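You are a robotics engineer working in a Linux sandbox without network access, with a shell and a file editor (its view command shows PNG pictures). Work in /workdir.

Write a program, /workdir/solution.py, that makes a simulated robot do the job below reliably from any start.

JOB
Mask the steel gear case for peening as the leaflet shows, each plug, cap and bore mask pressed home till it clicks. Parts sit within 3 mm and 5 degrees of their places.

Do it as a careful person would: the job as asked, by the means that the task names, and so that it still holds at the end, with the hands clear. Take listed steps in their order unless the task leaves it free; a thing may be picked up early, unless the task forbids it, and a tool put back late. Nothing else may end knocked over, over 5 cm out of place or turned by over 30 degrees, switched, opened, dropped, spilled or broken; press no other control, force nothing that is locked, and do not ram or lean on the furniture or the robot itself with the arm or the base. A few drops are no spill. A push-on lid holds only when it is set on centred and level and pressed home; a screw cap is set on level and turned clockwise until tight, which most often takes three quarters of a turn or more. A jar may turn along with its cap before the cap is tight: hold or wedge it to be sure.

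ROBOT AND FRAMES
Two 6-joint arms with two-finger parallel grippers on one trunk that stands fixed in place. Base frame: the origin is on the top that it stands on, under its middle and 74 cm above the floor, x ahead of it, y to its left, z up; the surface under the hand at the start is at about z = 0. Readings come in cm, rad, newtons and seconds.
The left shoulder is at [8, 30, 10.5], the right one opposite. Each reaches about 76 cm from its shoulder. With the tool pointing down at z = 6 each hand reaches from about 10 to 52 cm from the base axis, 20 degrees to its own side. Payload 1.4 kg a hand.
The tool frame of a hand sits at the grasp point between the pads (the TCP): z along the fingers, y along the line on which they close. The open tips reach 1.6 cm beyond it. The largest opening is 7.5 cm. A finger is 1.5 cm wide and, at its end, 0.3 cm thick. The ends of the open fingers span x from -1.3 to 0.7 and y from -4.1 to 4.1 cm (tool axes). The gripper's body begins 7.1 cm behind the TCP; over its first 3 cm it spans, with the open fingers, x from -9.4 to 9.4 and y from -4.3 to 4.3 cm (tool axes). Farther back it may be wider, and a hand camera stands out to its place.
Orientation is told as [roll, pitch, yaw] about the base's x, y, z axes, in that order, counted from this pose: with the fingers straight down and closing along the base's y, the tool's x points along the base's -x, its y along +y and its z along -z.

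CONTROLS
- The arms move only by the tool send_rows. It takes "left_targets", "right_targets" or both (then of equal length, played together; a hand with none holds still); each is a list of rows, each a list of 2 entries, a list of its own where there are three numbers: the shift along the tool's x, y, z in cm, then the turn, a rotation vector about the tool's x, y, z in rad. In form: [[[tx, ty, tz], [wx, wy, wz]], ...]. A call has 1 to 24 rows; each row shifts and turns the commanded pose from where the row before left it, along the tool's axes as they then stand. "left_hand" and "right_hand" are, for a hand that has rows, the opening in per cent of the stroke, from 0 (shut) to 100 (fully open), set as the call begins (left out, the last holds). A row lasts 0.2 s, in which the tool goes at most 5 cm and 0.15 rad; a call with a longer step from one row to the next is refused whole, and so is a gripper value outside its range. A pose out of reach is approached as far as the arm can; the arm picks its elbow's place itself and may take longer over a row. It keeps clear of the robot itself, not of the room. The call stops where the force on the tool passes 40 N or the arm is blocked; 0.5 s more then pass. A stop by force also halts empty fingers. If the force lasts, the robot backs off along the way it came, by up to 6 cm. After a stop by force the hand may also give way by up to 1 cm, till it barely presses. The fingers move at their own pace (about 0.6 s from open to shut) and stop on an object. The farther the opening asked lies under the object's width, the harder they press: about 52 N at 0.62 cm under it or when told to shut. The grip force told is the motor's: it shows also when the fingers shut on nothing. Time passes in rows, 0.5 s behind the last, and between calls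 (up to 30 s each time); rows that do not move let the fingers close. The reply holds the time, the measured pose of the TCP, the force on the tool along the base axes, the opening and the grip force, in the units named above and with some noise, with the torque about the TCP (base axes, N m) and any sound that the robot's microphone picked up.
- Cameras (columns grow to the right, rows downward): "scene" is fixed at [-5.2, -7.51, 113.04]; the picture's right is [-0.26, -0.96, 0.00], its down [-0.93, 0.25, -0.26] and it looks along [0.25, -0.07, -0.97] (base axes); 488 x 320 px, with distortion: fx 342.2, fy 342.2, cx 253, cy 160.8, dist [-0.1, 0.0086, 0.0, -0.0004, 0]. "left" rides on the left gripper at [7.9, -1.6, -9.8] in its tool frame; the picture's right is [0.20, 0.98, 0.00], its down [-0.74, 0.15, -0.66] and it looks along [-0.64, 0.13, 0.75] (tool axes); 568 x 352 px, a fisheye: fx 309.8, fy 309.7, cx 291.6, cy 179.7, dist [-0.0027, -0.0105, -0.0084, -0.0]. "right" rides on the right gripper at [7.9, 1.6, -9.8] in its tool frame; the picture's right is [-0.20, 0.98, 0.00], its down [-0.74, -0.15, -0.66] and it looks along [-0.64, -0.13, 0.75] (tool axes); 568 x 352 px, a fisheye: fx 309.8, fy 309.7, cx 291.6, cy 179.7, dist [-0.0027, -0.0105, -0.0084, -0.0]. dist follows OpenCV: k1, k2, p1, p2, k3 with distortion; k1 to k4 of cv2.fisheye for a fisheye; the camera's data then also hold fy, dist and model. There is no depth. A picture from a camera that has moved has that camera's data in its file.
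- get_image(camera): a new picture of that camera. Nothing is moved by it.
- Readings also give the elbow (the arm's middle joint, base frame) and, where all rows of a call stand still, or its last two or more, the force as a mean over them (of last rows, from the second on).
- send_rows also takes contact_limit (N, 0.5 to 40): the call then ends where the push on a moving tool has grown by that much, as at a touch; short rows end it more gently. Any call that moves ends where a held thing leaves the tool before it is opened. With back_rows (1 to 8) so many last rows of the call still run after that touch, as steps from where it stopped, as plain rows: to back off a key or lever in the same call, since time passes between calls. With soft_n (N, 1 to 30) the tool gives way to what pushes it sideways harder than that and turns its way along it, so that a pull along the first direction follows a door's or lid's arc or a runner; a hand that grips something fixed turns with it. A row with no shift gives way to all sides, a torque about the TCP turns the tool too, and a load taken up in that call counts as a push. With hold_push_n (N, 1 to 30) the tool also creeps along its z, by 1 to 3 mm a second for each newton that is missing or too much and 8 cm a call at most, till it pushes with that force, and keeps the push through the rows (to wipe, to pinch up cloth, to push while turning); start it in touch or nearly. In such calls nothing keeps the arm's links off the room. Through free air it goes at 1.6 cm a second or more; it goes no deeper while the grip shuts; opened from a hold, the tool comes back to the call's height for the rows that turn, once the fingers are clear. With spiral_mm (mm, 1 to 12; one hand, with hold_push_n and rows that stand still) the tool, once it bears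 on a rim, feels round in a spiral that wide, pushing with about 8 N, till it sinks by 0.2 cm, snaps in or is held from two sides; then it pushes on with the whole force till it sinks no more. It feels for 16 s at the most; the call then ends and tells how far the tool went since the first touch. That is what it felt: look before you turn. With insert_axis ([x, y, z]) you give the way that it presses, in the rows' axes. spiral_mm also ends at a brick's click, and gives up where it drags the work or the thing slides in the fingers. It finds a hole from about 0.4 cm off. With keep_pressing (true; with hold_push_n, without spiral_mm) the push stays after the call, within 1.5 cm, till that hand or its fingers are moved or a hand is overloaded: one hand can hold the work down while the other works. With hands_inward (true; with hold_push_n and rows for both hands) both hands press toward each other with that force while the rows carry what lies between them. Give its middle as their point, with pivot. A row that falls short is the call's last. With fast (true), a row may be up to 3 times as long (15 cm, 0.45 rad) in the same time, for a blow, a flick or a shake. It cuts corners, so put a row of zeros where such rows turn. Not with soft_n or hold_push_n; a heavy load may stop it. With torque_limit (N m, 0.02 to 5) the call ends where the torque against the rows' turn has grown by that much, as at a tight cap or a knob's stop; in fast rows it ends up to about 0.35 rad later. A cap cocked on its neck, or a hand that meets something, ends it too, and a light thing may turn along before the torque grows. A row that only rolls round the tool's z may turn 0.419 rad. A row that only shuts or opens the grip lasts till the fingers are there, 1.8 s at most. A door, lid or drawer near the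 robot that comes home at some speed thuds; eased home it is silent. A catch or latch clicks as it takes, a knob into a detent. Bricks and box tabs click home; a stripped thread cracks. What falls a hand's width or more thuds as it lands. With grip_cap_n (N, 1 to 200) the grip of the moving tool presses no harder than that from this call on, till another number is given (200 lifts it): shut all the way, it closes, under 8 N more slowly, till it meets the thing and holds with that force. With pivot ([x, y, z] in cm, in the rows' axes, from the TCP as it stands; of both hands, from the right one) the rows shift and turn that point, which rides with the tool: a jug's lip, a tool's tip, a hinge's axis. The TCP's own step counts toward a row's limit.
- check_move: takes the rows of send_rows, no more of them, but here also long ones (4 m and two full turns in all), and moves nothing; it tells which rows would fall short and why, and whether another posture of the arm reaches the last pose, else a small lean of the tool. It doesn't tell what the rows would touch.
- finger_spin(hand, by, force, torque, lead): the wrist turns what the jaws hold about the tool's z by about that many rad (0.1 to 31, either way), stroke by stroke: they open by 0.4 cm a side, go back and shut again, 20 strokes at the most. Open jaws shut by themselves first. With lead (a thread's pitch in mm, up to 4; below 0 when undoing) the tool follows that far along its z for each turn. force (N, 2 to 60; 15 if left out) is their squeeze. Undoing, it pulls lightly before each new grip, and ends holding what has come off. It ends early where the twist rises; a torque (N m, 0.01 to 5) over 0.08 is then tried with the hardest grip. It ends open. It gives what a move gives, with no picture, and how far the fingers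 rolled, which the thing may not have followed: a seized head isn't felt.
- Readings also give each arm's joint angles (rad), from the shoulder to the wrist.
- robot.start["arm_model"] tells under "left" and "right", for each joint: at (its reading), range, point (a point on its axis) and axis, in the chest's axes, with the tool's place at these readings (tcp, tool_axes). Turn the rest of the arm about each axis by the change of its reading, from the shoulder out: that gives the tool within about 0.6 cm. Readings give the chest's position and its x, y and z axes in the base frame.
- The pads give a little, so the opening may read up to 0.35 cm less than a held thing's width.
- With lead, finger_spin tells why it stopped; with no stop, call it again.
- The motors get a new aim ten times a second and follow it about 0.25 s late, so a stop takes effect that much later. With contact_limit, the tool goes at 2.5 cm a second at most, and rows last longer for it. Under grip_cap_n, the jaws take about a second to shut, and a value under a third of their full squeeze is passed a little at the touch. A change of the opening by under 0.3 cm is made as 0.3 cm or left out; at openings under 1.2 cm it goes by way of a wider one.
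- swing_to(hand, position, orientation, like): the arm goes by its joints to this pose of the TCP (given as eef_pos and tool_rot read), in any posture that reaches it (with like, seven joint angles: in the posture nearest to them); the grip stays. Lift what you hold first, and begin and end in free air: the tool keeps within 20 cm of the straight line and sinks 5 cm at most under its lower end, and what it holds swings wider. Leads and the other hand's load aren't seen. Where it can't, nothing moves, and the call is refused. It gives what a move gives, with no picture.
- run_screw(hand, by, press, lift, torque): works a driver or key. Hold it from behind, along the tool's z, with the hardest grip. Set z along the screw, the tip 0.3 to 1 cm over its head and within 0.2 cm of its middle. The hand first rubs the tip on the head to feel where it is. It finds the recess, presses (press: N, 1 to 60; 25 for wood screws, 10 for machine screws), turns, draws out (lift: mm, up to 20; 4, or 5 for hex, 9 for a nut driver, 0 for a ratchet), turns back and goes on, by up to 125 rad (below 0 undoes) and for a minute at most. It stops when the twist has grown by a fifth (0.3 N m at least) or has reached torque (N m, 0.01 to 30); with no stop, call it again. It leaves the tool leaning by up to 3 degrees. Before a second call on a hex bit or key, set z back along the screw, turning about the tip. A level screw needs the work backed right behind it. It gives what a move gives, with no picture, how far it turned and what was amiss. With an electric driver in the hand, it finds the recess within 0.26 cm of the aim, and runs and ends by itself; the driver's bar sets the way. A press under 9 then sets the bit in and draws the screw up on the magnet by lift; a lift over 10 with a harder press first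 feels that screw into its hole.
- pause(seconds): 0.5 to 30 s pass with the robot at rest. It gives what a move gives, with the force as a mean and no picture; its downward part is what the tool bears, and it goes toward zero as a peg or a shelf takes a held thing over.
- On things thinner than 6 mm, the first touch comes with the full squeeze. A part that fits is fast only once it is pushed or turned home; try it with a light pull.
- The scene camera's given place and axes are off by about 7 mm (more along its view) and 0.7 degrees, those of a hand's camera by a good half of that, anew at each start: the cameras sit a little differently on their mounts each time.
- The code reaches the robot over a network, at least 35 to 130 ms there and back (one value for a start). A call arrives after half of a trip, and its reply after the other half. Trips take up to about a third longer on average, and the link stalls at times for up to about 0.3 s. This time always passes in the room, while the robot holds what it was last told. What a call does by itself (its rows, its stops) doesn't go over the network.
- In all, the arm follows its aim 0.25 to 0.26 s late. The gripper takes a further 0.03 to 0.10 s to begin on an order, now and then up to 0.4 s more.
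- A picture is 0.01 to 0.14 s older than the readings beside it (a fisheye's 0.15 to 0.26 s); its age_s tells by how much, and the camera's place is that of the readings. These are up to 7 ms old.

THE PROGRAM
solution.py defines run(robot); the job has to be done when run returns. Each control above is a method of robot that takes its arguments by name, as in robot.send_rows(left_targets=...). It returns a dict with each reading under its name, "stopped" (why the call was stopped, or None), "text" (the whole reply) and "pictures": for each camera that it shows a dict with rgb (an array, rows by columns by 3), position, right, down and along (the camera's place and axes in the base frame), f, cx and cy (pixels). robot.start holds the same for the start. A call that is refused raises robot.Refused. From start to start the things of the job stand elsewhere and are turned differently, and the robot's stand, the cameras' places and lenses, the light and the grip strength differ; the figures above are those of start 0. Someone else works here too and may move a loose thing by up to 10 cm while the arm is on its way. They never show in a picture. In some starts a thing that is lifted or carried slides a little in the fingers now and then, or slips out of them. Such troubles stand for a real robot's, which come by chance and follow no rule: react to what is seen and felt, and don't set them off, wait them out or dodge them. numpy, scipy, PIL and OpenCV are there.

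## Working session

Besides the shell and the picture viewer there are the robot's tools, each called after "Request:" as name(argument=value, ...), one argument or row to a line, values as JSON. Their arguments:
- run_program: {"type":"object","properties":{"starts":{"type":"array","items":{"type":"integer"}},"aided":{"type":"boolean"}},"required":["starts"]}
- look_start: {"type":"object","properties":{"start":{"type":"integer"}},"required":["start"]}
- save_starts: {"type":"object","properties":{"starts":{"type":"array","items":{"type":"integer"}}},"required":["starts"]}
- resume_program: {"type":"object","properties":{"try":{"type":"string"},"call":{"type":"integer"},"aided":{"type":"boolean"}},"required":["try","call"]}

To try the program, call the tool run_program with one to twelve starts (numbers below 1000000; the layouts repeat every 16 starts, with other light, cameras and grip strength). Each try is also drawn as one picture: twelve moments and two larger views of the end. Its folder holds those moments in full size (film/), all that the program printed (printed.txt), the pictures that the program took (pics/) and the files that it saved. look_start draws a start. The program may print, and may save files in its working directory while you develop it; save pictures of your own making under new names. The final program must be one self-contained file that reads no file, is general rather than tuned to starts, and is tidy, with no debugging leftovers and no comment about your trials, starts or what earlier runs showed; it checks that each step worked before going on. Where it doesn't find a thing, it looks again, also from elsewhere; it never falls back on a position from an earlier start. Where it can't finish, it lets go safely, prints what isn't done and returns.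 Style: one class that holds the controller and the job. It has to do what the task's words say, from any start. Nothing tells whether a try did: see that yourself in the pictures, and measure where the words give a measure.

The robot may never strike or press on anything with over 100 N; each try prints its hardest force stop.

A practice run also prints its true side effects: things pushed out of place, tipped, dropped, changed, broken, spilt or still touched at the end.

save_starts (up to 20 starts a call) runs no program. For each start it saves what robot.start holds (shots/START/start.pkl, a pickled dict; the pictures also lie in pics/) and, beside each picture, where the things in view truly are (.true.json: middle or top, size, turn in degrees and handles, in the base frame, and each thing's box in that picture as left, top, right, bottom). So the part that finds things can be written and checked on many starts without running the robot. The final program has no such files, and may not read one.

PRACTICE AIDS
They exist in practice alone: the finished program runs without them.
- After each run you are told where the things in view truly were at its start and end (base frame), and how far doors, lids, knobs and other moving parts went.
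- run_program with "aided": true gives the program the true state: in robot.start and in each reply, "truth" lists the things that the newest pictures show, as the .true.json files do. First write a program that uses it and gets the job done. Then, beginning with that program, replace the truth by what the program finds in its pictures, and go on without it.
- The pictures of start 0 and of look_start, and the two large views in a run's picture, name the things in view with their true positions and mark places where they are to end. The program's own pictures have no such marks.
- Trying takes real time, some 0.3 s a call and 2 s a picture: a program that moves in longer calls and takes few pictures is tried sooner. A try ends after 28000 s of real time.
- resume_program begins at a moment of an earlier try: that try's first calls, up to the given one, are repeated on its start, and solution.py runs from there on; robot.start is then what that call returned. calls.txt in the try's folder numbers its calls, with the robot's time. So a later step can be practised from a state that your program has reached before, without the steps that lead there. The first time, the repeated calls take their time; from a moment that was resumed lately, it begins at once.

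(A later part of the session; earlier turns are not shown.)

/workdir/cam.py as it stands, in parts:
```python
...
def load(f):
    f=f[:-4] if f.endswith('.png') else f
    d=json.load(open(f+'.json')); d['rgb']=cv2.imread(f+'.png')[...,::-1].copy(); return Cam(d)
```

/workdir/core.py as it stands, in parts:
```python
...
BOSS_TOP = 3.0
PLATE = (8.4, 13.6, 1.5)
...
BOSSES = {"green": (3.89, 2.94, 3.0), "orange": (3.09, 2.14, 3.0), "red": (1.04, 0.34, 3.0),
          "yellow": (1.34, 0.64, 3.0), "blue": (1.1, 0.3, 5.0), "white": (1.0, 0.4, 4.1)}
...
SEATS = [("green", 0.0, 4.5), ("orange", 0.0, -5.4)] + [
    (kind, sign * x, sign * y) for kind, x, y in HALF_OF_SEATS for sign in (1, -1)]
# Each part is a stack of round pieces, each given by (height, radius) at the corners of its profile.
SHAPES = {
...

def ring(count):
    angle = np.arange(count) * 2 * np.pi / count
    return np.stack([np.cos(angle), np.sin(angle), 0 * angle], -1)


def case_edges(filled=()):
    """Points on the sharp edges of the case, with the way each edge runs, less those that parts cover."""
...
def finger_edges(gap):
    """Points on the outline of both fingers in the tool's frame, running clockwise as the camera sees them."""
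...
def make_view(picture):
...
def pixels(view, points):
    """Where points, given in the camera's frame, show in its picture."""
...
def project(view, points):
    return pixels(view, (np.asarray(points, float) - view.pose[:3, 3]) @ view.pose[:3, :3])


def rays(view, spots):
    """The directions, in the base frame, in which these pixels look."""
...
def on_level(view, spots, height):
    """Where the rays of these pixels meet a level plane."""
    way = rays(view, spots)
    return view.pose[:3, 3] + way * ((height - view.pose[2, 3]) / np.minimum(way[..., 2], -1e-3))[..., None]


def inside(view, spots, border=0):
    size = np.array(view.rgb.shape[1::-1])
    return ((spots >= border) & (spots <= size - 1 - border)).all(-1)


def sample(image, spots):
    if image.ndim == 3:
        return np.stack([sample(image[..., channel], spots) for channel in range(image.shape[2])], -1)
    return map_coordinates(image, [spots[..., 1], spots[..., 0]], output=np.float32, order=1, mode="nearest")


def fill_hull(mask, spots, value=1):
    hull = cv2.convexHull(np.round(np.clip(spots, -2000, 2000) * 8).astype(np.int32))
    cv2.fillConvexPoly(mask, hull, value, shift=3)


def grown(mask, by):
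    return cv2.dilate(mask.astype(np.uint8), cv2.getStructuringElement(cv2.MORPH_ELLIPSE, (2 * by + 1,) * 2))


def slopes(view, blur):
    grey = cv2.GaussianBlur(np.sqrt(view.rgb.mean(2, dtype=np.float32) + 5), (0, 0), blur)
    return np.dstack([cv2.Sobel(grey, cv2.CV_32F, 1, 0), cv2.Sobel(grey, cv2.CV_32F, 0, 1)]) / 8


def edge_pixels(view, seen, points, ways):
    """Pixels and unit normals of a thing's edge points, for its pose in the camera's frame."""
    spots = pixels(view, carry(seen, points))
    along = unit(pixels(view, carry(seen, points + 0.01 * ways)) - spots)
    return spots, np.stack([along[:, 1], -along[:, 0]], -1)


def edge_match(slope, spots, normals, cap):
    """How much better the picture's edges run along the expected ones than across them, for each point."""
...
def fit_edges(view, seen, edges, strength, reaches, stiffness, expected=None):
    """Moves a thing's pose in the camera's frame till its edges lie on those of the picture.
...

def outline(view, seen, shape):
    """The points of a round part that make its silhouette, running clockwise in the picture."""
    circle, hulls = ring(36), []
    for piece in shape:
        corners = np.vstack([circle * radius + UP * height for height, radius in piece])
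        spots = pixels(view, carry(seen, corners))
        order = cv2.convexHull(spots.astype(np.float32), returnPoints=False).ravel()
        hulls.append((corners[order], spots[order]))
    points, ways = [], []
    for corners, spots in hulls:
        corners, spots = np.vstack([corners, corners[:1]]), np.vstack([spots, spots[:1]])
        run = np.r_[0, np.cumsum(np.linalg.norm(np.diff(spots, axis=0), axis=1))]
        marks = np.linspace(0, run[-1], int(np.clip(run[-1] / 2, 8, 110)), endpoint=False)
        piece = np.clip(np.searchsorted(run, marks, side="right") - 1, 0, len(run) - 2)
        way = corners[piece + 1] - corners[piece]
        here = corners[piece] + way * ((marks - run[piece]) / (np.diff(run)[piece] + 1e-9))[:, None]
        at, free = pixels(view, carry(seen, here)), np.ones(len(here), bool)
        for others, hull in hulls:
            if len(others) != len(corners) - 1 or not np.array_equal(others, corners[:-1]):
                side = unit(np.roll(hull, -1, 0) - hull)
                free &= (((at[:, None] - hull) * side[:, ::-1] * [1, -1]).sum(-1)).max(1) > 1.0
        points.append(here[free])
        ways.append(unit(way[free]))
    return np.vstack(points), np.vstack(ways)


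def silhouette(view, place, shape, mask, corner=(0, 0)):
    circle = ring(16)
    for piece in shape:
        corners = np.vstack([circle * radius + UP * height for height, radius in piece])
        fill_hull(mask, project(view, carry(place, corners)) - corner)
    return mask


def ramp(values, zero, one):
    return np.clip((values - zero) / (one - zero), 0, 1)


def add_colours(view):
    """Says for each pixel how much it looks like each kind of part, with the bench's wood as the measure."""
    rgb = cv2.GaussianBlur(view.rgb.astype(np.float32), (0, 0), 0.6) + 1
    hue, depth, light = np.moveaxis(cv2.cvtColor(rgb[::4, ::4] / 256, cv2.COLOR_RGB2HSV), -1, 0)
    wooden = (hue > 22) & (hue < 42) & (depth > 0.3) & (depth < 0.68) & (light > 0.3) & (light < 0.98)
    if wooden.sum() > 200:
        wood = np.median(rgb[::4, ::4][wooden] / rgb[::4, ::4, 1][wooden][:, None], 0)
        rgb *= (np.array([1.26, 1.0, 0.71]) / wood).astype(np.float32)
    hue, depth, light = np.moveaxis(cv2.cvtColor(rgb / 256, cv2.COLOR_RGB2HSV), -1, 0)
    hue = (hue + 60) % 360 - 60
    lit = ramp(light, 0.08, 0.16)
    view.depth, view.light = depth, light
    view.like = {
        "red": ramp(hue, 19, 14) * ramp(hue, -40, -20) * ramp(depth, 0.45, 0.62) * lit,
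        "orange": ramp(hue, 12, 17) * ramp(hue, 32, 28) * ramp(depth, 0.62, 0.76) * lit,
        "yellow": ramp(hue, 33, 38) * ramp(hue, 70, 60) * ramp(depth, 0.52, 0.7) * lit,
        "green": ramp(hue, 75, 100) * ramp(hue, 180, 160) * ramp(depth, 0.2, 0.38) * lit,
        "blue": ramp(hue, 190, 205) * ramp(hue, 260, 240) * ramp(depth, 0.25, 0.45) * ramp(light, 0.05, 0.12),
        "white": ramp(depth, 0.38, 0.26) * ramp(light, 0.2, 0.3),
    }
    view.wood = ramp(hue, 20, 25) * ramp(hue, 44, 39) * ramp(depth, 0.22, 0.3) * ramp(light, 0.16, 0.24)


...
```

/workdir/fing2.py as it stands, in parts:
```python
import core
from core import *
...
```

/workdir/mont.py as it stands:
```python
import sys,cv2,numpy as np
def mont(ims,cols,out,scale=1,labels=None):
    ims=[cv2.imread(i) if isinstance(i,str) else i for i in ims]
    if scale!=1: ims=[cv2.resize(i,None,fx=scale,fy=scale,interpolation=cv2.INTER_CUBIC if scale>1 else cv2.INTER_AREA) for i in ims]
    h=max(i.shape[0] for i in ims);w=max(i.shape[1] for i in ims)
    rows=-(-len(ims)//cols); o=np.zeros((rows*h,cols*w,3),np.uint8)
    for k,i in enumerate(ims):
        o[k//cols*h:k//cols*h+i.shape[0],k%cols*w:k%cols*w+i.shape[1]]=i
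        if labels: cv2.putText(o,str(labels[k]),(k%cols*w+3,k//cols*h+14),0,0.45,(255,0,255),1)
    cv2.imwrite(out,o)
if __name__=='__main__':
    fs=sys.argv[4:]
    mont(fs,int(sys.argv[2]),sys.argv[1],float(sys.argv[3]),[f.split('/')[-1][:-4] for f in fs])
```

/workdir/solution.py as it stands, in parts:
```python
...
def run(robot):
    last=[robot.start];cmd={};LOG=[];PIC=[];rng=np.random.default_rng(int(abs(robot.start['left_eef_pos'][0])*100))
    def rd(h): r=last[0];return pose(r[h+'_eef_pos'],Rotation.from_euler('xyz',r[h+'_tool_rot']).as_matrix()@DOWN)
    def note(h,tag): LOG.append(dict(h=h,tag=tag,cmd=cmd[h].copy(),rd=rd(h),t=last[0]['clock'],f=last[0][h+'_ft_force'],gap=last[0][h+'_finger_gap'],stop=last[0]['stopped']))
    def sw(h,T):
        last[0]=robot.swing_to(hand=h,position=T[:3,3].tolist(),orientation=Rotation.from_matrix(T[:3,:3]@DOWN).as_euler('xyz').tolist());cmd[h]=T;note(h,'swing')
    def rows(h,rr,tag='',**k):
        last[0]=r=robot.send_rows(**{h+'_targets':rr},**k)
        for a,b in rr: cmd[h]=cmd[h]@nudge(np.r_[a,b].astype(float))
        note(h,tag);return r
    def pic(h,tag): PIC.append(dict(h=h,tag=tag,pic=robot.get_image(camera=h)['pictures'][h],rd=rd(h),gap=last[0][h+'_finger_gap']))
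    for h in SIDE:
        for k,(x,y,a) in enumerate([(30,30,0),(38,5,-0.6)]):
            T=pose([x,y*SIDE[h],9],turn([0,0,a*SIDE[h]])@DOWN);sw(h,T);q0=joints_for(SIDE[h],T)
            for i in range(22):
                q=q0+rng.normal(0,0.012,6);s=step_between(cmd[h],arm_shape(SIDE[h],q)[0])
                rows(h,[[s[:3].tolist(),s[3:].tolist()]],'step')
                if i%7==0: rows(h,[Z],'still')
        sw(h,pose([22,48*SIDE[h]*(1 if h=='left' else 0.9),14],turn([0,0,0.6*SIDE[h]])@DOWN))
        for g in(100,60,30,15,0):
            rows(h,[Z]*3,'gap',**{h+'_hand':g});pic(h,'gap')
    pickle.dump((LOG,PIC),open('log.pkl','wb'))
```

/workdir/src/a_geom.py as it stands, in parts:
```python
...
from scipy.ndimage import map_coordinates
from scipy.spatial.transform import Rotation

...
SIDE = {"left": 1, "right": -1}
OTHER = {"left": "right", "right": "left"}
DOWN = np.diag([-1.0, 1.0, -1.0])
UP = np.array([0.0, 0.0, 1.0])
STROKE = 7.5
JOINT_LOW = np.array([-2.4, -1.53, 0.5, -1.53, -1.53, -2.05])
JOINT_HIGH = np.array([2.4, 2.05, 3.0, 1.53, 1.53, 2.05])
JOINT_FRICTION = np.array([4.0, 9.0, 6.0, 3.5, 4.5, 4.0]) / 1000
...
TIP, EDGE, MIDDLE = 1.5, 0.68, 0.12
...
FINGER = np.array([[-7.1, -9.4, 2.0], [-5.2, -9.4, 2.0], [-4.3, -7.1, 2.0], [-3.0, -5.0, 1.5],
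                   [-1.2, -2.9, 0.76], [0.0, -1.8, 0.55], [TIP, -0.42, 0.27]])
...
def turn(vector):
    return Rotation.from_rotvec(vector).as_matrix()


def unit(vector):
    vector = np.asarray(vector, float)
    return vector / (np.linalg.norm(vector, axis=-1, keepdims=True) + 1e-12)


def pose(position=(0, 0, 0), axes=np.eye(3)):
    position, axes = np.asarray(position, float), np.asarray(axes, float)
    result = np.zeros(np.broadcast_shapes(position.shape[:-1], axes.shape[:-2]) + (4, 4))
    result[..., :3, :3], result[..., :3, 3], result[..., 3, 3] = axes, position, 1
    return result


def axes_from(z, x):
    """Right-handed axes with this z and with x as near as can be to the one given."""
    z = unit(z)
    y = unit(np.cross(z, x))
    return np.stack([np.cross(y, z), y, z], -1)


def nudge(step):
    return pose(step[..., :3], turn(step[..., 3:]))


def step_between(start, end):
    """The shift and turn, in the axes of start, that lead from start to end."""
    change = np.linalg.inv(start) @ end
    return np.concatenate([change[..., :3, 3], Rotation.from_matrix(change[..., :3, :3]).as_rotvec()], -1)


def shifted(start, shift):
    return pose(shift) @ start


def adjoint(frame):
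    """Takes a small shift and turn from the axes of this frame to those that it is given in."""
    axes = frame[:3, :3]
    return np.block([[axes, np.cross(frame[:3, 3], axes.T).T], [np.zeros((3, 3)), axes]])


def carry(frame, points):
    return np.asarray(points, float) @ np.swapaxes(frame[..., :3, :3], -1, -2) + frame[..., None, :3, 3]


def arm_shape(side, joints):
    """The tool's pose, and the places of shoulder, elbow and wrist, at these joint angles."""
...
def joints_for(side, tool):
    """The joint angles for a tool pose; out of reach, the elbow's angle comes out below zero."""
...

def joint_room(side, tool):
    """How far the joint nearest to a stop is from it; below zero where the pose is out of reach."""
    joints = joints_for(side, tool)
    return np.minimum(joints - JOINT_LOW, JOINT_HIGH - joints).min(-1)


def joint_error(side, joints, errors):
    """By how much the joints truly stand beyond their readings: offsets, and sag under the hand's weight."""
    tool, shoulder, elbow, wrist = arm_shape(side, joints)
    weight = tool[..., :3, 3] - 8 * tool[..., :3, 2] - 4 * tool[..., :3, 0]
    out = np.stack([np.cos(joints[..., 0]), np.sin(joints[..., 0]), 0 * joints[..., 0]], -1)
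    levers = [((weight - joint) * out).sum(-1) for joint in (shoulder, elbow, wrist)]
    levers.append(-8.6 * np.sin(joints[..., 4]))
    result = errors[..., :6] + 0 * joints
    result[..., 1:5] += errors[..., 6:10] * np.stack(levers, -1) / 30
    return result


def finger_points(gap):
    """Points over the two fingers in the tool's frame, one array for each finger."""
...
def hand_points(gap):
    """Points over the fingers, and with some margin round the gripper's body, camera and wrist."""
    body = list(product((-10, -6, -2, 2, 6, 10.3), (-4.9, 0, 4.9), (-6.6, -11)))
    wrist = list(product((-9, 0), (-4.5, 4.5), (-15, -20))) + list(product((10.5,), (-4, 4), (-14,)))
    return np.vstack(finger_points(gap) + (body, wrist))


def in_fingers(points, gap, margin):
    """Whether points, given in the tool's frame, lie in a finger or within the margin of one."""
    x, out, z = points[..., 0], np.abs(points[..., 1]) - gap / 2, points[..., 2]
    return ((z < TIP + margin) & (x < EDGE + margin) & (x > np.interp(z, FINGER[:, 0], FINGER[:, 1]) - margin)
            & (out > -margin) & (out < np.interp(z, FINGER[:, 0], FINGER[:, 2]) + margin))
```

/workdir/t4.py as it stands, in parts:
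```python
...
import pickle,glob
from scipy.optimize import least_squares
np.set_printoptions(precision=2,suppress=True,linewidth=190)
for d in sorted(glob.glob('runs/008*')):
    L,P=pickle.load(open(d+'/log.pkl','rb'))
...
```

View /workdir/tmp/a.png

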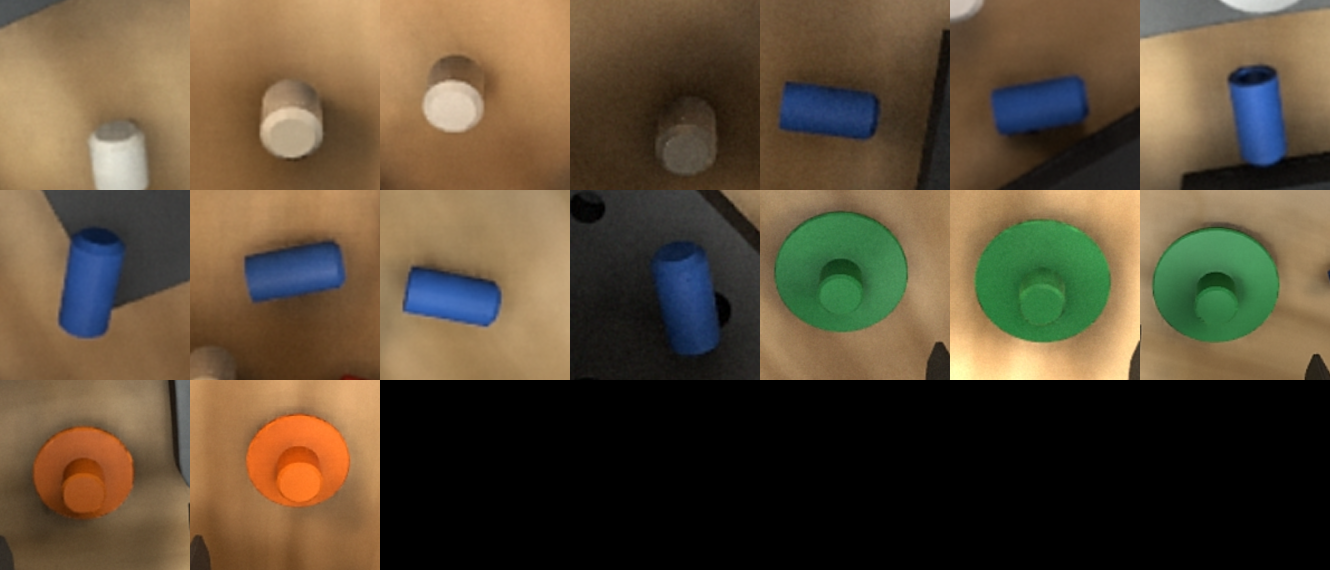

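```bash
cd /workdir; python3 - <<'E'
s=open('src/b_things.py').read()
a=s.index('# Each part is a stack');b=s.index('def ring')
s=s[:a]+'''ORDER = ("green", "orange", "red", "yellow", "blue", "white")
NAMES = {"green": "large bore mask", "orange": "small bore mask", "red": "red plug", "yellow": "yellow plug",
         "blue": "blue cap", "white": "white cap"}


def stopper(tip, shank, flange, handle, length):
    return [[(0, tip), (0.32, shank), (1.0, shank)], [(1.0, flange), (1.19, flange)],
            [(1.19, handle), (length - 0.1, handle), (length, handle - 0.1)]]


def part_type(shape, lying, give, take):
    """A kind of part, as a stack of round pieces, each given by (height, radius) along its profile.

    lying: the angle of its axis to the vertical when it lies on its side. give: how much of it the hand covers
    that passes it on. take: how much of its head the hand covers that fits it.
    """
    profile = np.vstack(shape)
    return SimpleNamespace(shape=shape, profile=profile, length=profile[-1, 0], radius=profile[:, 1].max(),
                           head=shape[-1][0][1], foot=shape[0][1][1], is_cap=len(shape) == 1,
                           lying=lying and np.radians(lying), give=give, take=take)


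PARTS = {
    "green": part_type(stopper(2.8, 2.9, 3.5, 1.0, 3.4), None, None, 1.6),
    "orange": part_type(stopper(2.0, 2.1, 2.7, 1.0, 3.4), None, None, 1.6),
    "red": part_type(stopper(0.23, 0.32, 0.8, 0.6, 2.8), 97, 0.8, 1.3),
    "yellow": part_type(stopper(0.52, 0.6, 1.1, 0.745, 2.8), 103, 0.8, 1.3),
    "blue": part_type([[(0, 0.69), (2.46, 0.69), (2.6, 0.55)]], 90, 0.95, 1.15),
    "white": part_type([[(0, 0.8), (1.65, 0.8), (1.8, 0.65)]], 90, 0.65, 0.75),
}


def along(place, height):
    """The point at this height on a part's axis."""
    return place[..., :3, 3] + place[..., :3, 2] * height


def middle(place, kind):
    return along(place, PARTS[kind].length / 2)


def underside(place, kind):
    """The z of a part's lowest point."""
    rise = place[..., 2, 2, None]
    heights, radii = PARTS[kind].profile.T
    return place[..., 2, 3] + (heights * rise - radii * np.sqrt(np.maximum(1 - rise ** 2, 0))).min(-1)


def part_points(kind):
    return np.vstack([ring(8) * radius + UP * height for height, radius in PARTS[kind].profile])


def seat_place(case, index):
    """The pose of a part that is home in this seat."""
    kind, x, y = SEATS[index]
    return case @ pose([x, y, BOSS_TOP if PARTS[kind].is_cap else BOSS_TOP - 1.0])


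'''+s[b:]
open('src/b_things.py','w').write(s)

s=open('src/c_vision.py').read()
a=s.index('def add_colours')
s=s[:a]+'''def surroundings(image):
    """The median of a wide neighbourhood of each pixel, for values from 0 to 1."""
    small = cv2.medianBlur(np.clip(image[::4, ::4] * 255, 0, 255).astype(np.uint8), 23)
    return cv2.resize(small.astype(np.float32) / 255, image.shape[::-1])


def add_colours(view):
    """Says for each pixel how much it looks like each kind of part, with the bench's wood as the measure."""
    rgb = cv2.GaussianBlur(view.rgb.astype(np.float32), (0, 0), 0.6) + 1
    hue, depth, light = np.moveaxis(cv2.cvtColor(rgb[::4, ::4] / 256, cv2.COLOR_RGB2HSV), -1, 0)
    wooden = (hue > 22) & (hue < 42) & (depth > 0.3) & (depth < 0.68) & (light > 0.3) & (light < 0.98)
    view.tones = np.log(rgb + 12)
    if wooden.sum() > 2000:
        wood = np.median(rgb[::4, ::4][wooden] / rgb[::4, ::4, 1][wooden][:, None], 0)
        rgb *= (np.array([1.26, 1.0, 0.71]) / wood).astype(np.float32)
    hue, depth, light = np.moveaxis(cv2.cvtColor(rgb / 256, cv2.COLOR_RGB2HSV), -1, 0)
    hue = (hue + 60) % 360 - 60
    lit = ramp(light, 0.06, 0.13)
    brighter = light / (surroundings(light) + 0.01)
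    paler = surroundings(depth) - depth
    view.depth, view.light = depth, light
    view.like = {
        "red": ramp(hue, 19, 14) * ramp(hue, -40, -20) * ramp(depth, 0.45, 0.62) * lit,
        "orange": ramp(hue, 12, 17) * ramp(hue, 32, 28) * ramp(depth, 0.62, 0.76) * lit,
        "yellow": ramp(hue, 33, 38) * ramp(hue, 70, 60) * ramp(depth, 0.52, 0.7) * lit,
        "green": ramp(hue, 75, 100) * ramp(hue, 180, 160) * ramp(depth, 0.2, 0.38) * lit,
        "blue": ramp(hue, 190, 205) * ramp(hue, 260, 240) * ramp(depth, 0.25, 0.45) * ramp(light, 0.05, 0.12),
        "white": np.maximum(ramp(paler, 0.08, 0.18) * ramp(brighter, 0.65, 0.85) * ramp(depth, 0.55, 0.45),
                            ramp(depth, 0.4, 0.3) * ramp(brighter, 1.4, 1.9)) * lit,
    }
    view.wood = (hue > 21) & (hue < 50) & (depth > 0.26) & (depth < 0.72) & (light > 0.2)
    view.coloured = sum(view.like[kind] for kind in ORDER if kind != "white") > 0.5


def hidden_by_fingers(view, points):
    """Whether a finger stands between the camera and these points."""
    trail = points[:, None] + unit(view.pose[:3, 3] - points)[:, None] * np.arange(0.1, 9, 0.14)[:, None]
    hidden = np.zeros(len(points), bool)
    for tool, gap in view.hands:
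        if np.linalg.norm(points.mean(0) - tool[:3, 3]) < 12:
            hidden |= in_fingers(carry(np.linalg.inv(tool), trail), gap, 0.05).any(1)
    return hidden


def part_strength(view, kind):
    """Edge strength for a part: a change of colour, with the part's own colour on the inner side only."""
    def strength(spots, normals, reach):
        change = np.linalg.norm(sample(view.tones, spots + 0.5 * normals) - sample(view.tones, spots - 0.5 * normals),
                                axis=-1)
        if kind == "white":
            return change / 0.1
        inner, outer = (sample(view.like[kind], spots + by * normals) for by in (-2, 2.5))
        return change / 0.12 * ramp(inner, 0.1, 0.4) * ramp(outer, 0.95, 0.6)

    return strength


def track_part(view, kind, place, spread, span):
    """Fits a part whose pose is roughly known. Spread: the doubt in cm across and along the view and in rad."""
    part, strength = PARTS[kind], part_strength(view, kind)
    from_base = np.linalg.inv(view.pose)

    def edges(seen):
        points, ways = outline(view, seen, part.shape)
        shown = ~hidden_by_fingers(view, carry(view.pose @ seen, points))
        return points[shown], ways[shown]

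    seen = expected = from_base @ place
    sight = unit(middle(seen, kind))
    points, ways = edges(seen)
    if len(points) < 8 or not inside(view, pixels(view, middle(seen, kind)), 5):
        return None
    if span:
        spots, normals = edge_pixels(view, seen, points[::2], ways[::2])
        shifts = np.array(list(product(np.linspace(-span, span, 2 * int(span / 1.4) + 1), repeat=2)))
        score = np.minimum(strength(spots + shifts[:, None], normals, 2), 1.5).mean(1)
        shift = shifts[(score * (1 - 0.2 * (shifts ** 2).sum(1) / span ** 2)).argmax()]
        way = rays(view, pixels(view, middle(seen, kind)) + shift) @ view.pose[:3, :3]
        seen = shifted(seen, (way - sight) * np.linalg.norm(middle(seen, kind)))
    to_middle = adjoint(pose(-UP * part.length / 2))
    sight = sight @ seen[:3, :3]
    stiffness = np.diag([spread[0] ** -2] * 3 + [spread[2] ** -2] * 2 + [1e4])
    stiffness[:3, :3] += np.outer(sight, sight) * (spread[1] ** -2 - spread[0] ** -2)
    fit = fit_edges(view, seen, edges, strength, (4, 3, 2, 2), to_middle.T @ stiffness @ to_middle, expected)
    if fit:
        fit.place = view.pose @ fit.seen
    return fit


def blobs(view, kind):
    """The patches of a kind's colour that are large enough for it: each one's place on the bench, and its pixels."""
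    part = PARTS[kind]
    count, labels, boxes, centres = cv2.connectedComponentsWithStats(
        ((view.like[kind] > 0.5) & ~view.blocked).astype(np.uint8))
    spots = on_level(view, centres, min(part.radius, 1.2))
    sizes = boxes[:, 4] * ((spots - view.pose[:3, 3]) ** 2).sum(1) / view.focal.prod()
    usual = np.pi * part.radius ** 2 if part.lying is None else part.length * 2 * part.head * 0.85
    return [SimpleNamespace(spot=spots[k], centre=centres[k], mask=labels == k, size=sizes[k] / usual)
            for k in range(1, count) if boxes[k, 4] >= 5 and 0.25 < sizes[k] / usual < 3]


def resting_guesses(view, kind, blob, floors):
    """Poses in which a part may rest where the patch shows, the best match first."""
    part = PARTS[kind]
    tilts = [0] if part.lying is None else [part.lying, 0.85, np.pi - 0.85, np.pi] + [0] * part.is_cap
    reach = int(2.5 * np.sqrt(blob.mask.sum())) + 8
    corner = np.maximum(np.round(blob.centre).astype(int) - reach, 0)
    window = np.s_[corner[1]:corner[1] + 2 * reach, corner[0]:corner[0] + 2 * reach]
    shown, free = blob.mask[window], ~view.blocked[window]
    guesses = []
    for floor, tilt in product(floors, tilts):
        best = []
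        for heading in np.radians(np.arange(0, 360 if 0 < tilt < np.pi else 1, 12)):
            place = pose(axes=turn(UP * heading) @ turn([0, tilt, 0]))
            height = floor - underside(place, kind) + middle(place, kind)[2]
            place, centre = shifted(place, -middle(place, kind)), blob.centre
            for _ in range(2):
                moved = shifted(place, on_level(view, centre, height))
                drawn = (silhouette(view, moved, part.shape, np.zeros(shown.shape, np.uint8), corner) > 0) & free
                if drawn.any():
                    centre = centre + blob.centre - corner - np.argwhere(drawn).mean(0)[::-1]
            best.append(((drawn & shown).sum() / (drawn | shown).sum(), moved))
        usual = tilt == part.lying or (tilt == 0 and kind != "blue")
        guesses += [SimpleNamespace(match=match, place=place, odd=(not usual) + 0.5 * (floor > 0))
                    for match, place in sorted(best, key=lambda guess: -guess[0])[:1]]
    return sorted(guesses, key=lambda guess: 0.04 * guess.odd - guess.match)


def flipped(place, kind):
    return place @ pose(UP * PARTS[kind].length, DOWN)


def cap_mouth(view, kind, place):
    """Which end of a cap faces the camera (0 or 1), how squarely, and how dark its middle is against its rim."""
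    part = PARTS[kind]
    facing = unit(view.pose[:3, 3] - middle(place, kind)) @ place[:3, 2]
    end = int(facing > 0)
    centre, rim = (sample(view.light, project(view, carry(place, ring(12) * radius + UP * end * part.length)))
                   for radius in (0.18, part.head - 0.17))
    return end, abs(facing), np.median(centre) / (np.percentile(rim, 65) + 1e-3)


def case_strength(view, covered):
    by_blur = {}

    def strength(spots, normals, reach):
        if reach not in by_blur:
            by_blur[reach] = slopes(view, 0.4 + 0.16 * reach)
        across = np.abs((sample(by_blur[reach], spots) * normals).sum(-1)) / 0.6
        return np.where(sample(covered, spots[:, spots.shape[1] // 2])[:, None] > 0.5, -1, across)

    return strength


def search_case(view, seen, filled, covered):
    """The case's pose in a hand camera's frame, when the camera's own pose is off by centimetres."""
    points, ways = (array[::2] for array in case_edges(filled))
    slope = slopes(view, 2.0) * (1 - covered[..., None])
    shifts = np.array(list(product(range(-48, 49, 3), repeat=2)))
    best = (-np.inf,)
    for rise, yaw in product((-1.6, -0.8, 0, 0.8, 1.6), (-0.05, 0, 0.05)):
        tried = seen @ pose(UP * rise, turn(UP * yaw))
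        spots, normals = edge_pixels(view, tried, points, ways)
        keep = inside(view, spots)
        score = edge_match(slope, spots[keep] + shifts[:, None], normals[keep], 0.3).sum(1)
        if keep.any() and score.max() > best[0]:
            best = (score.max(), tried, spots[keep], shifts[score.argmax()])
    if len(best) == 1:
        return seen
    _, tried, spots, shift = best
    before, after = (rays(view, at) @ view.pose[:3, :3] for at in (spots, spots + shift))
    return pose(axes=Rotation.align_vectors(after, before)[0].as_matrix()) @ tried


def find_case_from_above(view, filled):
    """The best place for the case in the scene picture, and how much it stands out from any other place."""
    cell, half = 0.3, 56
    xs, ys = np.arange(-5, 72, cell), np.arange(-80, 62, cell)
    spots = project(view, np.stack(np.meshgrid(xs, ys, [BOSS_TOP], indexing="ij"), -1)[:, :, 0])
    above = SimpleNamespace(rgb=sample(view.rgb.astype(np.float32), spots))
    slope = slopes(above, 0.9) * inside(view, spots)[..., None]
    steep = np.linalg.norm(slope, axis=-1) + 1e-6
    doubled = (slope[..., 1] + 1j * slope[..., 0]) ** 2 / steep ** 2 * np.minimum(steep, 0.5)
    points, ways = case_edges(filled)
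    yaws, scores = np.radians(np.arange(0, 360, 2.5)), []
    for yaw in yaws:
        row, column = (np.round(points @ turn(UP * yaw).T / cell).astype(int)[:, :2] + half).T
        pattern = np.zeros((2 * half + 1,) * 2, complex)
        pattern[row, column] = -((ways[:, 0] + 1j * ways[:, 1]) * np.exp(1j * yaw)) ** 2 / len(points)
        scores.append(sum(cv2.filter2D(side(doubled).astype(np.float32), -1, side(pattern).astype(np.float32),
                                       borderType=cv2.BORDER_CONSTANT) for side in (np.real, np.imag)))
    scores = np.array(scores)
    yaw, row, column = np.unravel_index(scores.argmax(), scores.shape)
    elsewhere = np.hypot(xs[:, None] - xs[row], ys - ys[column]) > 6
    return pose([xs[row], ys[column], 0], turn(UP * yaws[yaw])), scores.max() / scores.max(0)[elsewhere].max()


'''
s=s.replace('''def outline(view, seen, shape):''','''def outline(view, seen, shape):''')
open('src/c_vision.py','w').write(s)
E
cat src/a_geom.py src/b_things.py src/c_vision.py > core.py
cat > t7.py <<'E'
from core import *
import pickle,time
for s in range(16):
    st=pickle.load(open(f'shots/{s}/start.pkl','rb'));v=make_view(st['pictures']['scene']);v.pose=v.told;t=time.time()
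    P,q=find_case_from_above(v,());print(s,P[:2,3].round(1),np.degrees(np.arctan2(P[1,0],P[0,0])).round(1),q.round(2),round(time.time()-t,1))
E
python3 t7.py
```

```text
0 [ 32.8 -25.4] 0.0 1.39 1.1
1 [ 33.7 -15.5] 0.0 1.67 1.0
2 [ 33.1 -25.4] 0.0 1.42 1.1
3 [ 31.9 -28.1] 0.0 1.49 1.0
4 [ 32.8 -15.2] 0.0 2.09 1.1
5 [ 33.4 -25.1] 0.0 2.24 1.0
6 [ 27.7 -25.4] 0.0 2.09 1.1
7 [ 32.8 -26.9] 0.0 2.02 1.1
8 [ 31.3 -25.1] 0.0 1.84 1.0
9 [ 32.5 -27.5] 0.0 1.97 1.0
10 [33.4  3.7] 0.0 1.85 1.1
11 [31.3 13.9] 0.0 2.13 1.0
12 [ 31.9 -20.6] 0.0 1.54 1.0
13 [ 32.5 -16.4] 0.0 2.09 1.0
14 [ 33.1 -26.6] 180.0 2.11 1.0
15 [ 33.4 -22.1] 0.0 1.94 1.0
```

```bash
cd /workdir; cat > t8.py <<'E'
from core import *
import pickle
from mont import mont
ims=[]
for s in (14,6,10,11,1,2,7,8,9,15):
    st=pickle.load(open(f'shots/{s}/start.pkl','rb'));v=make_view(st['pictures']['scene']);v.pose=v.told
    g=np.stack(np.meshgrid(np.arange(55,-85,-0.36),np.arange(75,-2,-0.36))[::-1],-1);g=np.dstack([g,0*g[...,0]])
    sp=project(v,g).astype(np.float32);im=cv2.remap(v.rgb[...,::-1].copy(),sp[...,0],sp[...,1],cv2.INTER_CUBIC)
    ims.append(im)
mont(ims,4,'tmp/a.png',1,[14,6,10,11,1,2,7,8,9,15])
E
python3 t8.py
```

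```text
(no output)
```

View /workdir/tmp/a.png

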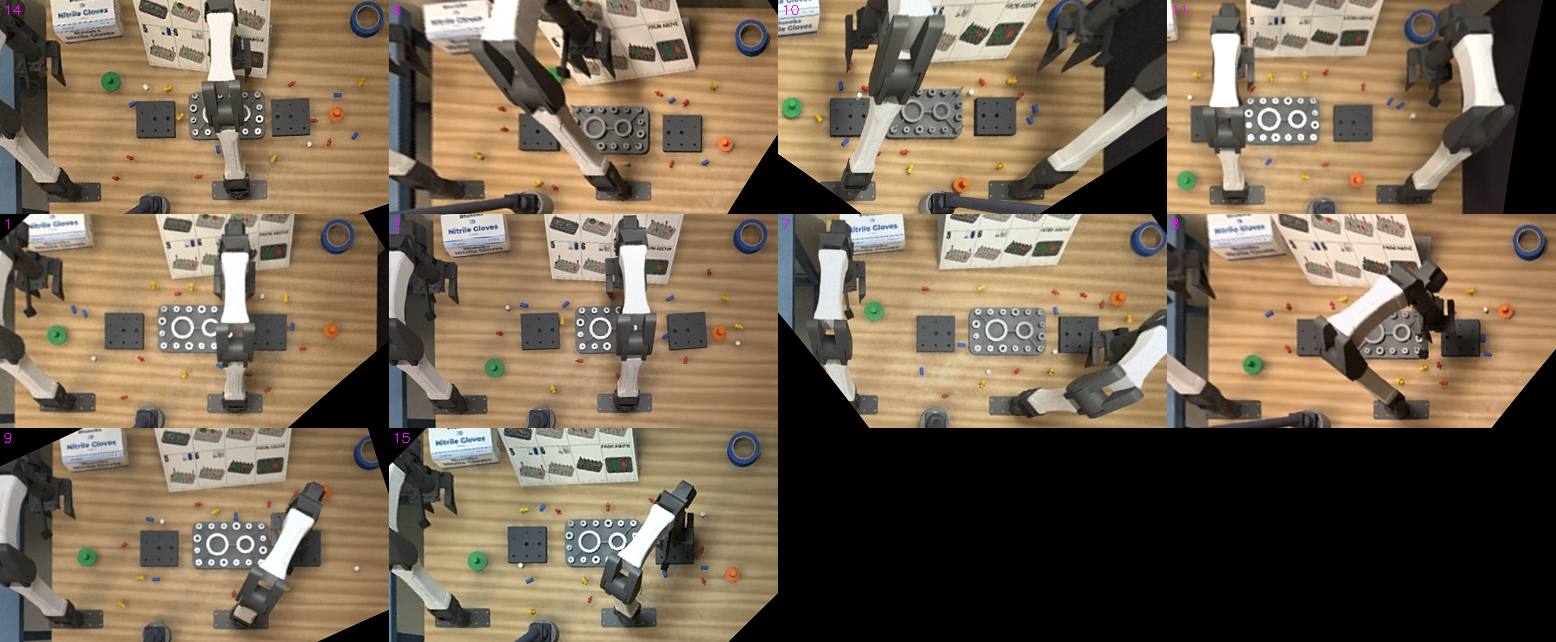

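```bash
cd /workdir; cat > src/d_plan.py <<'E'
# ---------------------------------------------------------------- ways to hold a part

CELL = 0.25
GRID = np.stack(np.meshgrid(np.arange(-8, 74, CELL), np.arange(-92, 70, CELL), [0.0], indexing="ij"), -1)[:, :, 0]
HEADINGS = turn(np.radians(np.arange(0, 360, 10))[:, None] * UP)


def cells(points):
    index = np.round((points[..., :2] - GRID[0, 0, :2]) / CELL).astype(int)
    return np.clip(index[..., 0], 0, GRID.shape[0] - 1), np.clip(index[..., 1], 0, GRID.shape[1] - 1)


def raise_disc(heights, centre, radius, top):
    (first_x, last_x), (first_y, last_y) = cells(np.array([centre - radius, centre + radius]))
    window = np.s_[first_x:last_x + 1, first_y:last_y + 1]
    within = np.linalg.norm(GRID[window][..., :2] - centre[:2], axis=-1) <= radius
    heights[window] = np.maximum(heights[window], top * within)


def backed(tools, by):
    return tools @ pose(-UP * by)


def head_hold(kind, take):
    """A part's pose in the tool's frame when its head is held and its foot points ahead."""
    return pose([MIDDLE, 0, TIP - take + PARTS[kind].length], DOWN)


def grips(kind, place):
    """Ways to take a part that rests in this pose, each with the tool's pose, the opening, its use and its cost.

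    The use is "fit" where the part can go straight to its seat, "pass" where the other hand can take
    its head, and "move" where it can only be put down elsewhere.
    """
    part, axis, found = PARTS[kind], place[:3, 2], []
    floor = underside(place, kind) + 0.12

    def add(use, axes, anchor, tool_x, depth, width, cost):
        for spare in (0.9, 0.45):
            tools = pose(anchor - axes @ [tool_x, 0, TIP - depth], axes)
            tips = list(product((FINGER[-1, 1], EDGE), np.array([-1, 1]) * ((width + spare) / 2 + 0.27), [TIP]))
            back = np.maximum(floor - carry(tools, tips)[..., 2].min(-1), 0) / -axes[:, 2, 2]
            keep = depth - back > 0.28
            found.append(SimpleNamespace(tools=backed(tools, back[:, None])[keep], gap=width + spare, use=use,
                                         cost=(cost + 0.15 * (spare < 0.9))[keep]))

    if abs(axis[2]) > 0.9:
        top = along(place, part.length * (axis[2] > 0))
        width = 2 * part.head + 0.4 if axis[2] > 0 else 2 * part.radius
        for lean in (0, -0.2, 0.2, -0.4, 0.4, -0.6, 0.6):
            use = "fit" if axis[2] > 0 and abs(lean) < 0.3 else "move"
            add(use, HEADINGS @ DOWN @ turn([0, lean, 0]), top - UP * 0.6, MIDDLE, part.take - 0.6 + 0.4 * part.is_cap,
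                width, np.full(len(HEADINGS), 0.5 * abs(lean)))
        return found
    level = unit(axis * [1, 1, 0])
    leans, cants = np.array(list(product(np.arange(-0.75, 0.76, 0.125), (0, -0.1, 0.1, -0.2, 0.2)))).T
    leaning = turn(cants[:, None] * [1, 0, 0]) @ turn(leans[:, None] * [0, 1, 0])
    cost = 0.2 * np.abs(leans) + 0.6 * np.abs(cants)
    axes = axes_from(-UP, level) @ leaning
    ahead = np.arcsin(axes[:, :, 2] @ axis)
    clear = (ahead > -0.12) & (ahead < 0.8)
    add("pass", axes[clear], along(place, part.give), EDGE, 0.75, 2 * part.radius, cost[clear])
    for sign in (1, -1):
        add("move", axes_from(-UP, sign * level) @ leaning, along(place, part.length / 2 if part.is_cap else 2.2),
            0.0, 0.75, 2 * part.radius, cost)
        add("move", axes_from(-UP, sign * np.cross(UP, level)) @ leaning, middle(place, kind),
            0.0, 0.75, part.length + 0.3, cost + 0.25)
    return found


def taker_poses(place, giver, kind, take):
    """The two poses in which a hand holds a part's head with its fingers across those of the giver."""
    across = giver[..., :3, 1]
    crossed = np.stack([axes_from(place[..., :3, 2], sign * across) for sign in (1, -1)])
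    return pose(place[..., :3, 3], crossed) @ np.linalg.inv(head_hold(kind, take))


def blocked_by_hand(view, tool, gap):
    """The pixels of a hand camera's picture that its own gripper fills."""
    mask = np.zeros(view.rgb.shape[:2], np.uint8)
    for finger in finger_points(gap):
        for piece in (finger[:, 2] > -1.3, finger[:, 2] < -1.1):
            fill_hull(mask, project(view, carry(tool, finger[piece])))
    fill_hull(mask, project(view, carry(tool, list(product((-9.4, 1.5), (-5.5, 0, 5.5), (-5.2, -7.1))))))
    return mask


E
cat > src/e_job.py <<'E'
# ---------------------------------------------------------------- the controller and the job

STILL = [[0.0, 0.0, 0.0], [0.0, 0.0, 0.0]]
ERROR_SPREAD = np.array([0.035] * 6 + [0.02] * 4 + [0.5] * 3 + [0.008] * 3)


class Masker:
    """Finds the case and the parts, turns each part upright and presses it home.

    A step that does not work raises RuntimeError; the job then puts down what it holds and tries again.
    """

    def __init__(self, robot):
        self.robot = robot
        self.now = robot.start
        self.random = np.random.default_rng(0)
        self.lens = {hand: make_view(robot.start["pictures"][hand]) for hand in SIDE}
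        self.told_mount = {hand: np.linalg.inv(self.read_pose(hand)) @ self.lens[hand].told for hand in SIDE}
        self.errors = {hand: np.zeros(16) for hand in SIDE}
        self.slack = {hand: np.zeros(6) for hand in SIDE}
        self.held = {hand: None for hand in SIDE}
        self.finger_fits = {}
        self.case_fits = []
        self.case = None
        self.filled = set()
        self.parts = []
        self.bare = np.zeros(GRID.shape[:2], bool)
        self.meetings = {}
        self.map_bench()

    # ------------------------------------------------------------ readings

    def read_pose(self, hand):
        axes = Rotation.from_euler("xyz", self.now[hand + "_tool_rot"]).as_matrix() @ DOWN
        return pose(self.now[hand + "_eef_pos"], axes)

    def joints(self, hand):
        return joints_for(SIDE[hand], self.read_pose(hand))

    def gap(self, hand):
        return self.now[hand + "_finger_gap"]

    def tool_at(self, hand, joints, errors=None):
        """Where the tool truly is at these readings of the joints."""
        errors = self.errors[hand] if errors is None else errors
        return arm_shape(SIDE[hand], joints + joint_error(SIDE[hand], joints, errors))[0]

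    def tool(self, hand):
        return self.tool_at(hand, self.joints(hand))

    def joints_to(self, hand, tool):
        """The readings of the joints at which the tool truly has this pose."""
        true = joints = joints_for(SIDE[hand], tool)
        for _ in range(2):
            joints = true - joint_error(SIDE[hand], joints, self.errors[hand])
        return joints

    def room(self, hand, tools):
        """How far the joint nearest to a stop is from it; below zero where a pose is out of reach."""
        true = joints_for(SIDE[hand], tools)
        joints = true - self.errors[hand][:6]
        return np.minimum(np.minimum(joints - JOINT_LOW, JOINT_HIGH - joints).min(-1), true[..., 2] - JOINT_LOW[2])

    def mount(self, hand, errors=None):
        return self.told_mount[hand] @ nudge((self.errors[hand] if errors is None else errors)[10:])

    # ------------------------------------------------------------ free space

    def map_bench(self):
        """Takes all that was never seen to be bare wood as standing there: low, or rising away from the robot."""
        taken = ~self.bare
        if self.case is not None:
            taken &= ~self.on_case(GRID, 1.0)
        taken = cv2.morphologyEx(taken.astype(np.uint8), cv2.MORPH_OPEN, np.ones((9, 9), np.uint8))
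        far = cv2.morphologyEx(taken * (GRID[..., 0] > 40), cv2.MORPH_OPEN, np.ones((29, 29), np.uint8))
        self.low = 1.6 * grown(taken, 1)
        self.tall = np.minimum(1.5 * CELL * cv2.distanceTransform(grown(far, 2), cv2.DIST_L2, 5), 28)
        raise_disc(self.tall, np.zeros(3), 6.5, 100)
        for side in SIDE.values():
            raise_disc(self.tall, np.array([6.0, 30.0 * side, 0]), 4.5, 14)

    def on_case(self, points, margin):
        return (np.abs((points - self.case[:3, 3]) @ self.case[:3, :2]) < np.array(PLATE[:2]) + margin).all(-1)

    def heights(self, without=None, low=True):
        """How high things stand on each cell of the bench."""
        heights = np.maximum(self.tall, self.low * low)
        if self.case is None:
            return np.maximum(heights, 6)
        heights = np.maximum(heights, PLATE[2] * self.on_case(GRID, 0.1))
        for index, (kind, _, _) in enumerate(SEATS):
            seat, part = seat_place(self.case, index), PARTS[kind]
            raise_disc(heights, seat[:3, 3], BOSSES[kind][0] + 0.1, BOSS_TOP)
            top = seat[2, 3] + part.length if index in self.filled else BOSSES[kind][2]
            raise_disc(heights, seat[:3, 3], part.head + 0.2, top)
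        for other in self.parts:
            if other is not without and low:
                part = PARTS[other.kind]
                raise_disc(heights, other.spot, max(part.radius, 1.3), other.spot[2] + 0.8)
                if part.lying is None:
                    raise_disc(heights, other.spot, 1.5, part.length)
        return heights

    @staticmethod
    def clearance(heights, tools, points):
        """How far the lowest of these points of the hand stays above what stands under it."""
        points = carry(tools, points)
        return (points[..., 2] - heights[cells(points)]).min(-1)

    def load_points(self, hand):
        held = self.held[hand]
        points = hand_points(self.gap(hand))
        return points if held is None else np.vstack([points, carry(held.grip, part_points(held.kind))])

    def apart(self, hand, tools):
        """The distance between this hand at these poses and the other hand where it is."""
        other = carry(self.tool(OTHER[hand]), self.load_points(OTHER[hand]))
        return cKDTree(other).query(carry(tools, self.load_points(hand)))[0].min(-1)

    # ------------------------------------------------------------ moving

    def call(self, control, **arguments):
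        self.now = getattr(self.robot, control)(**arguments)
        for hand, held in self.held.items():
            if held is not None and self.gap(hand) < 0.25:
                self.held[hand] = None
                self.lose(held.kind, self.tool(hand)[:3, 3])
                raise RuntimeError(f"the {NAMES[held.kind]} slipped out of the {hand} hand")
        return self.now

    def follow(self, hand, path, **options):
        """Runs the arm through joint readings that lie close together, leading each joint by its friction."""
        side, start = SIDE[hand], self.joints(hand)
        lead = FRICTION_LEAD(path[-1] - np.vstack([start, path])[-2])
        aims = arm_shape(side, np.vstack([start + self.slack[hand], path + lead]))[0]
        rows = [[step[:3].tolist(), step[3:].tolist()] for step in step_between(aims[:-1], aims[1:])]
        for first in range(0, len(rows), 24):
            stopped = self.call("send_rows", **{hand + "_targets": rows[first:first + 24]}, **options)["stopped"]
            if stopped:
                self.slack[hand] = np.zeros(6)
                return stopped
        self.note_slack(hand, start, path[-1] + lead)
        return None

    def note_slack(self, hand, start, aim):
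        """Keeps track of how far each joint's aim lies ahead of it within its friction."""
        moved = self.joints(hand) - start
        within = np.clip(aim - self.joints(hand), -JOINT_FRICTION, JOINT_FRICTION)
        self.slack[hand] = np.where(np.abs(moved) > 0.002, np.sign(moved) * JOINT_FRICTION, within)

    def glide(self, hand, goal, pace=1.5, **options):
        """Moves the tool in a straight line, by about pace cm a row; returns why it was stopped, if it was."""
        start = self.tool(hand)
        step = step_between(start, goal)
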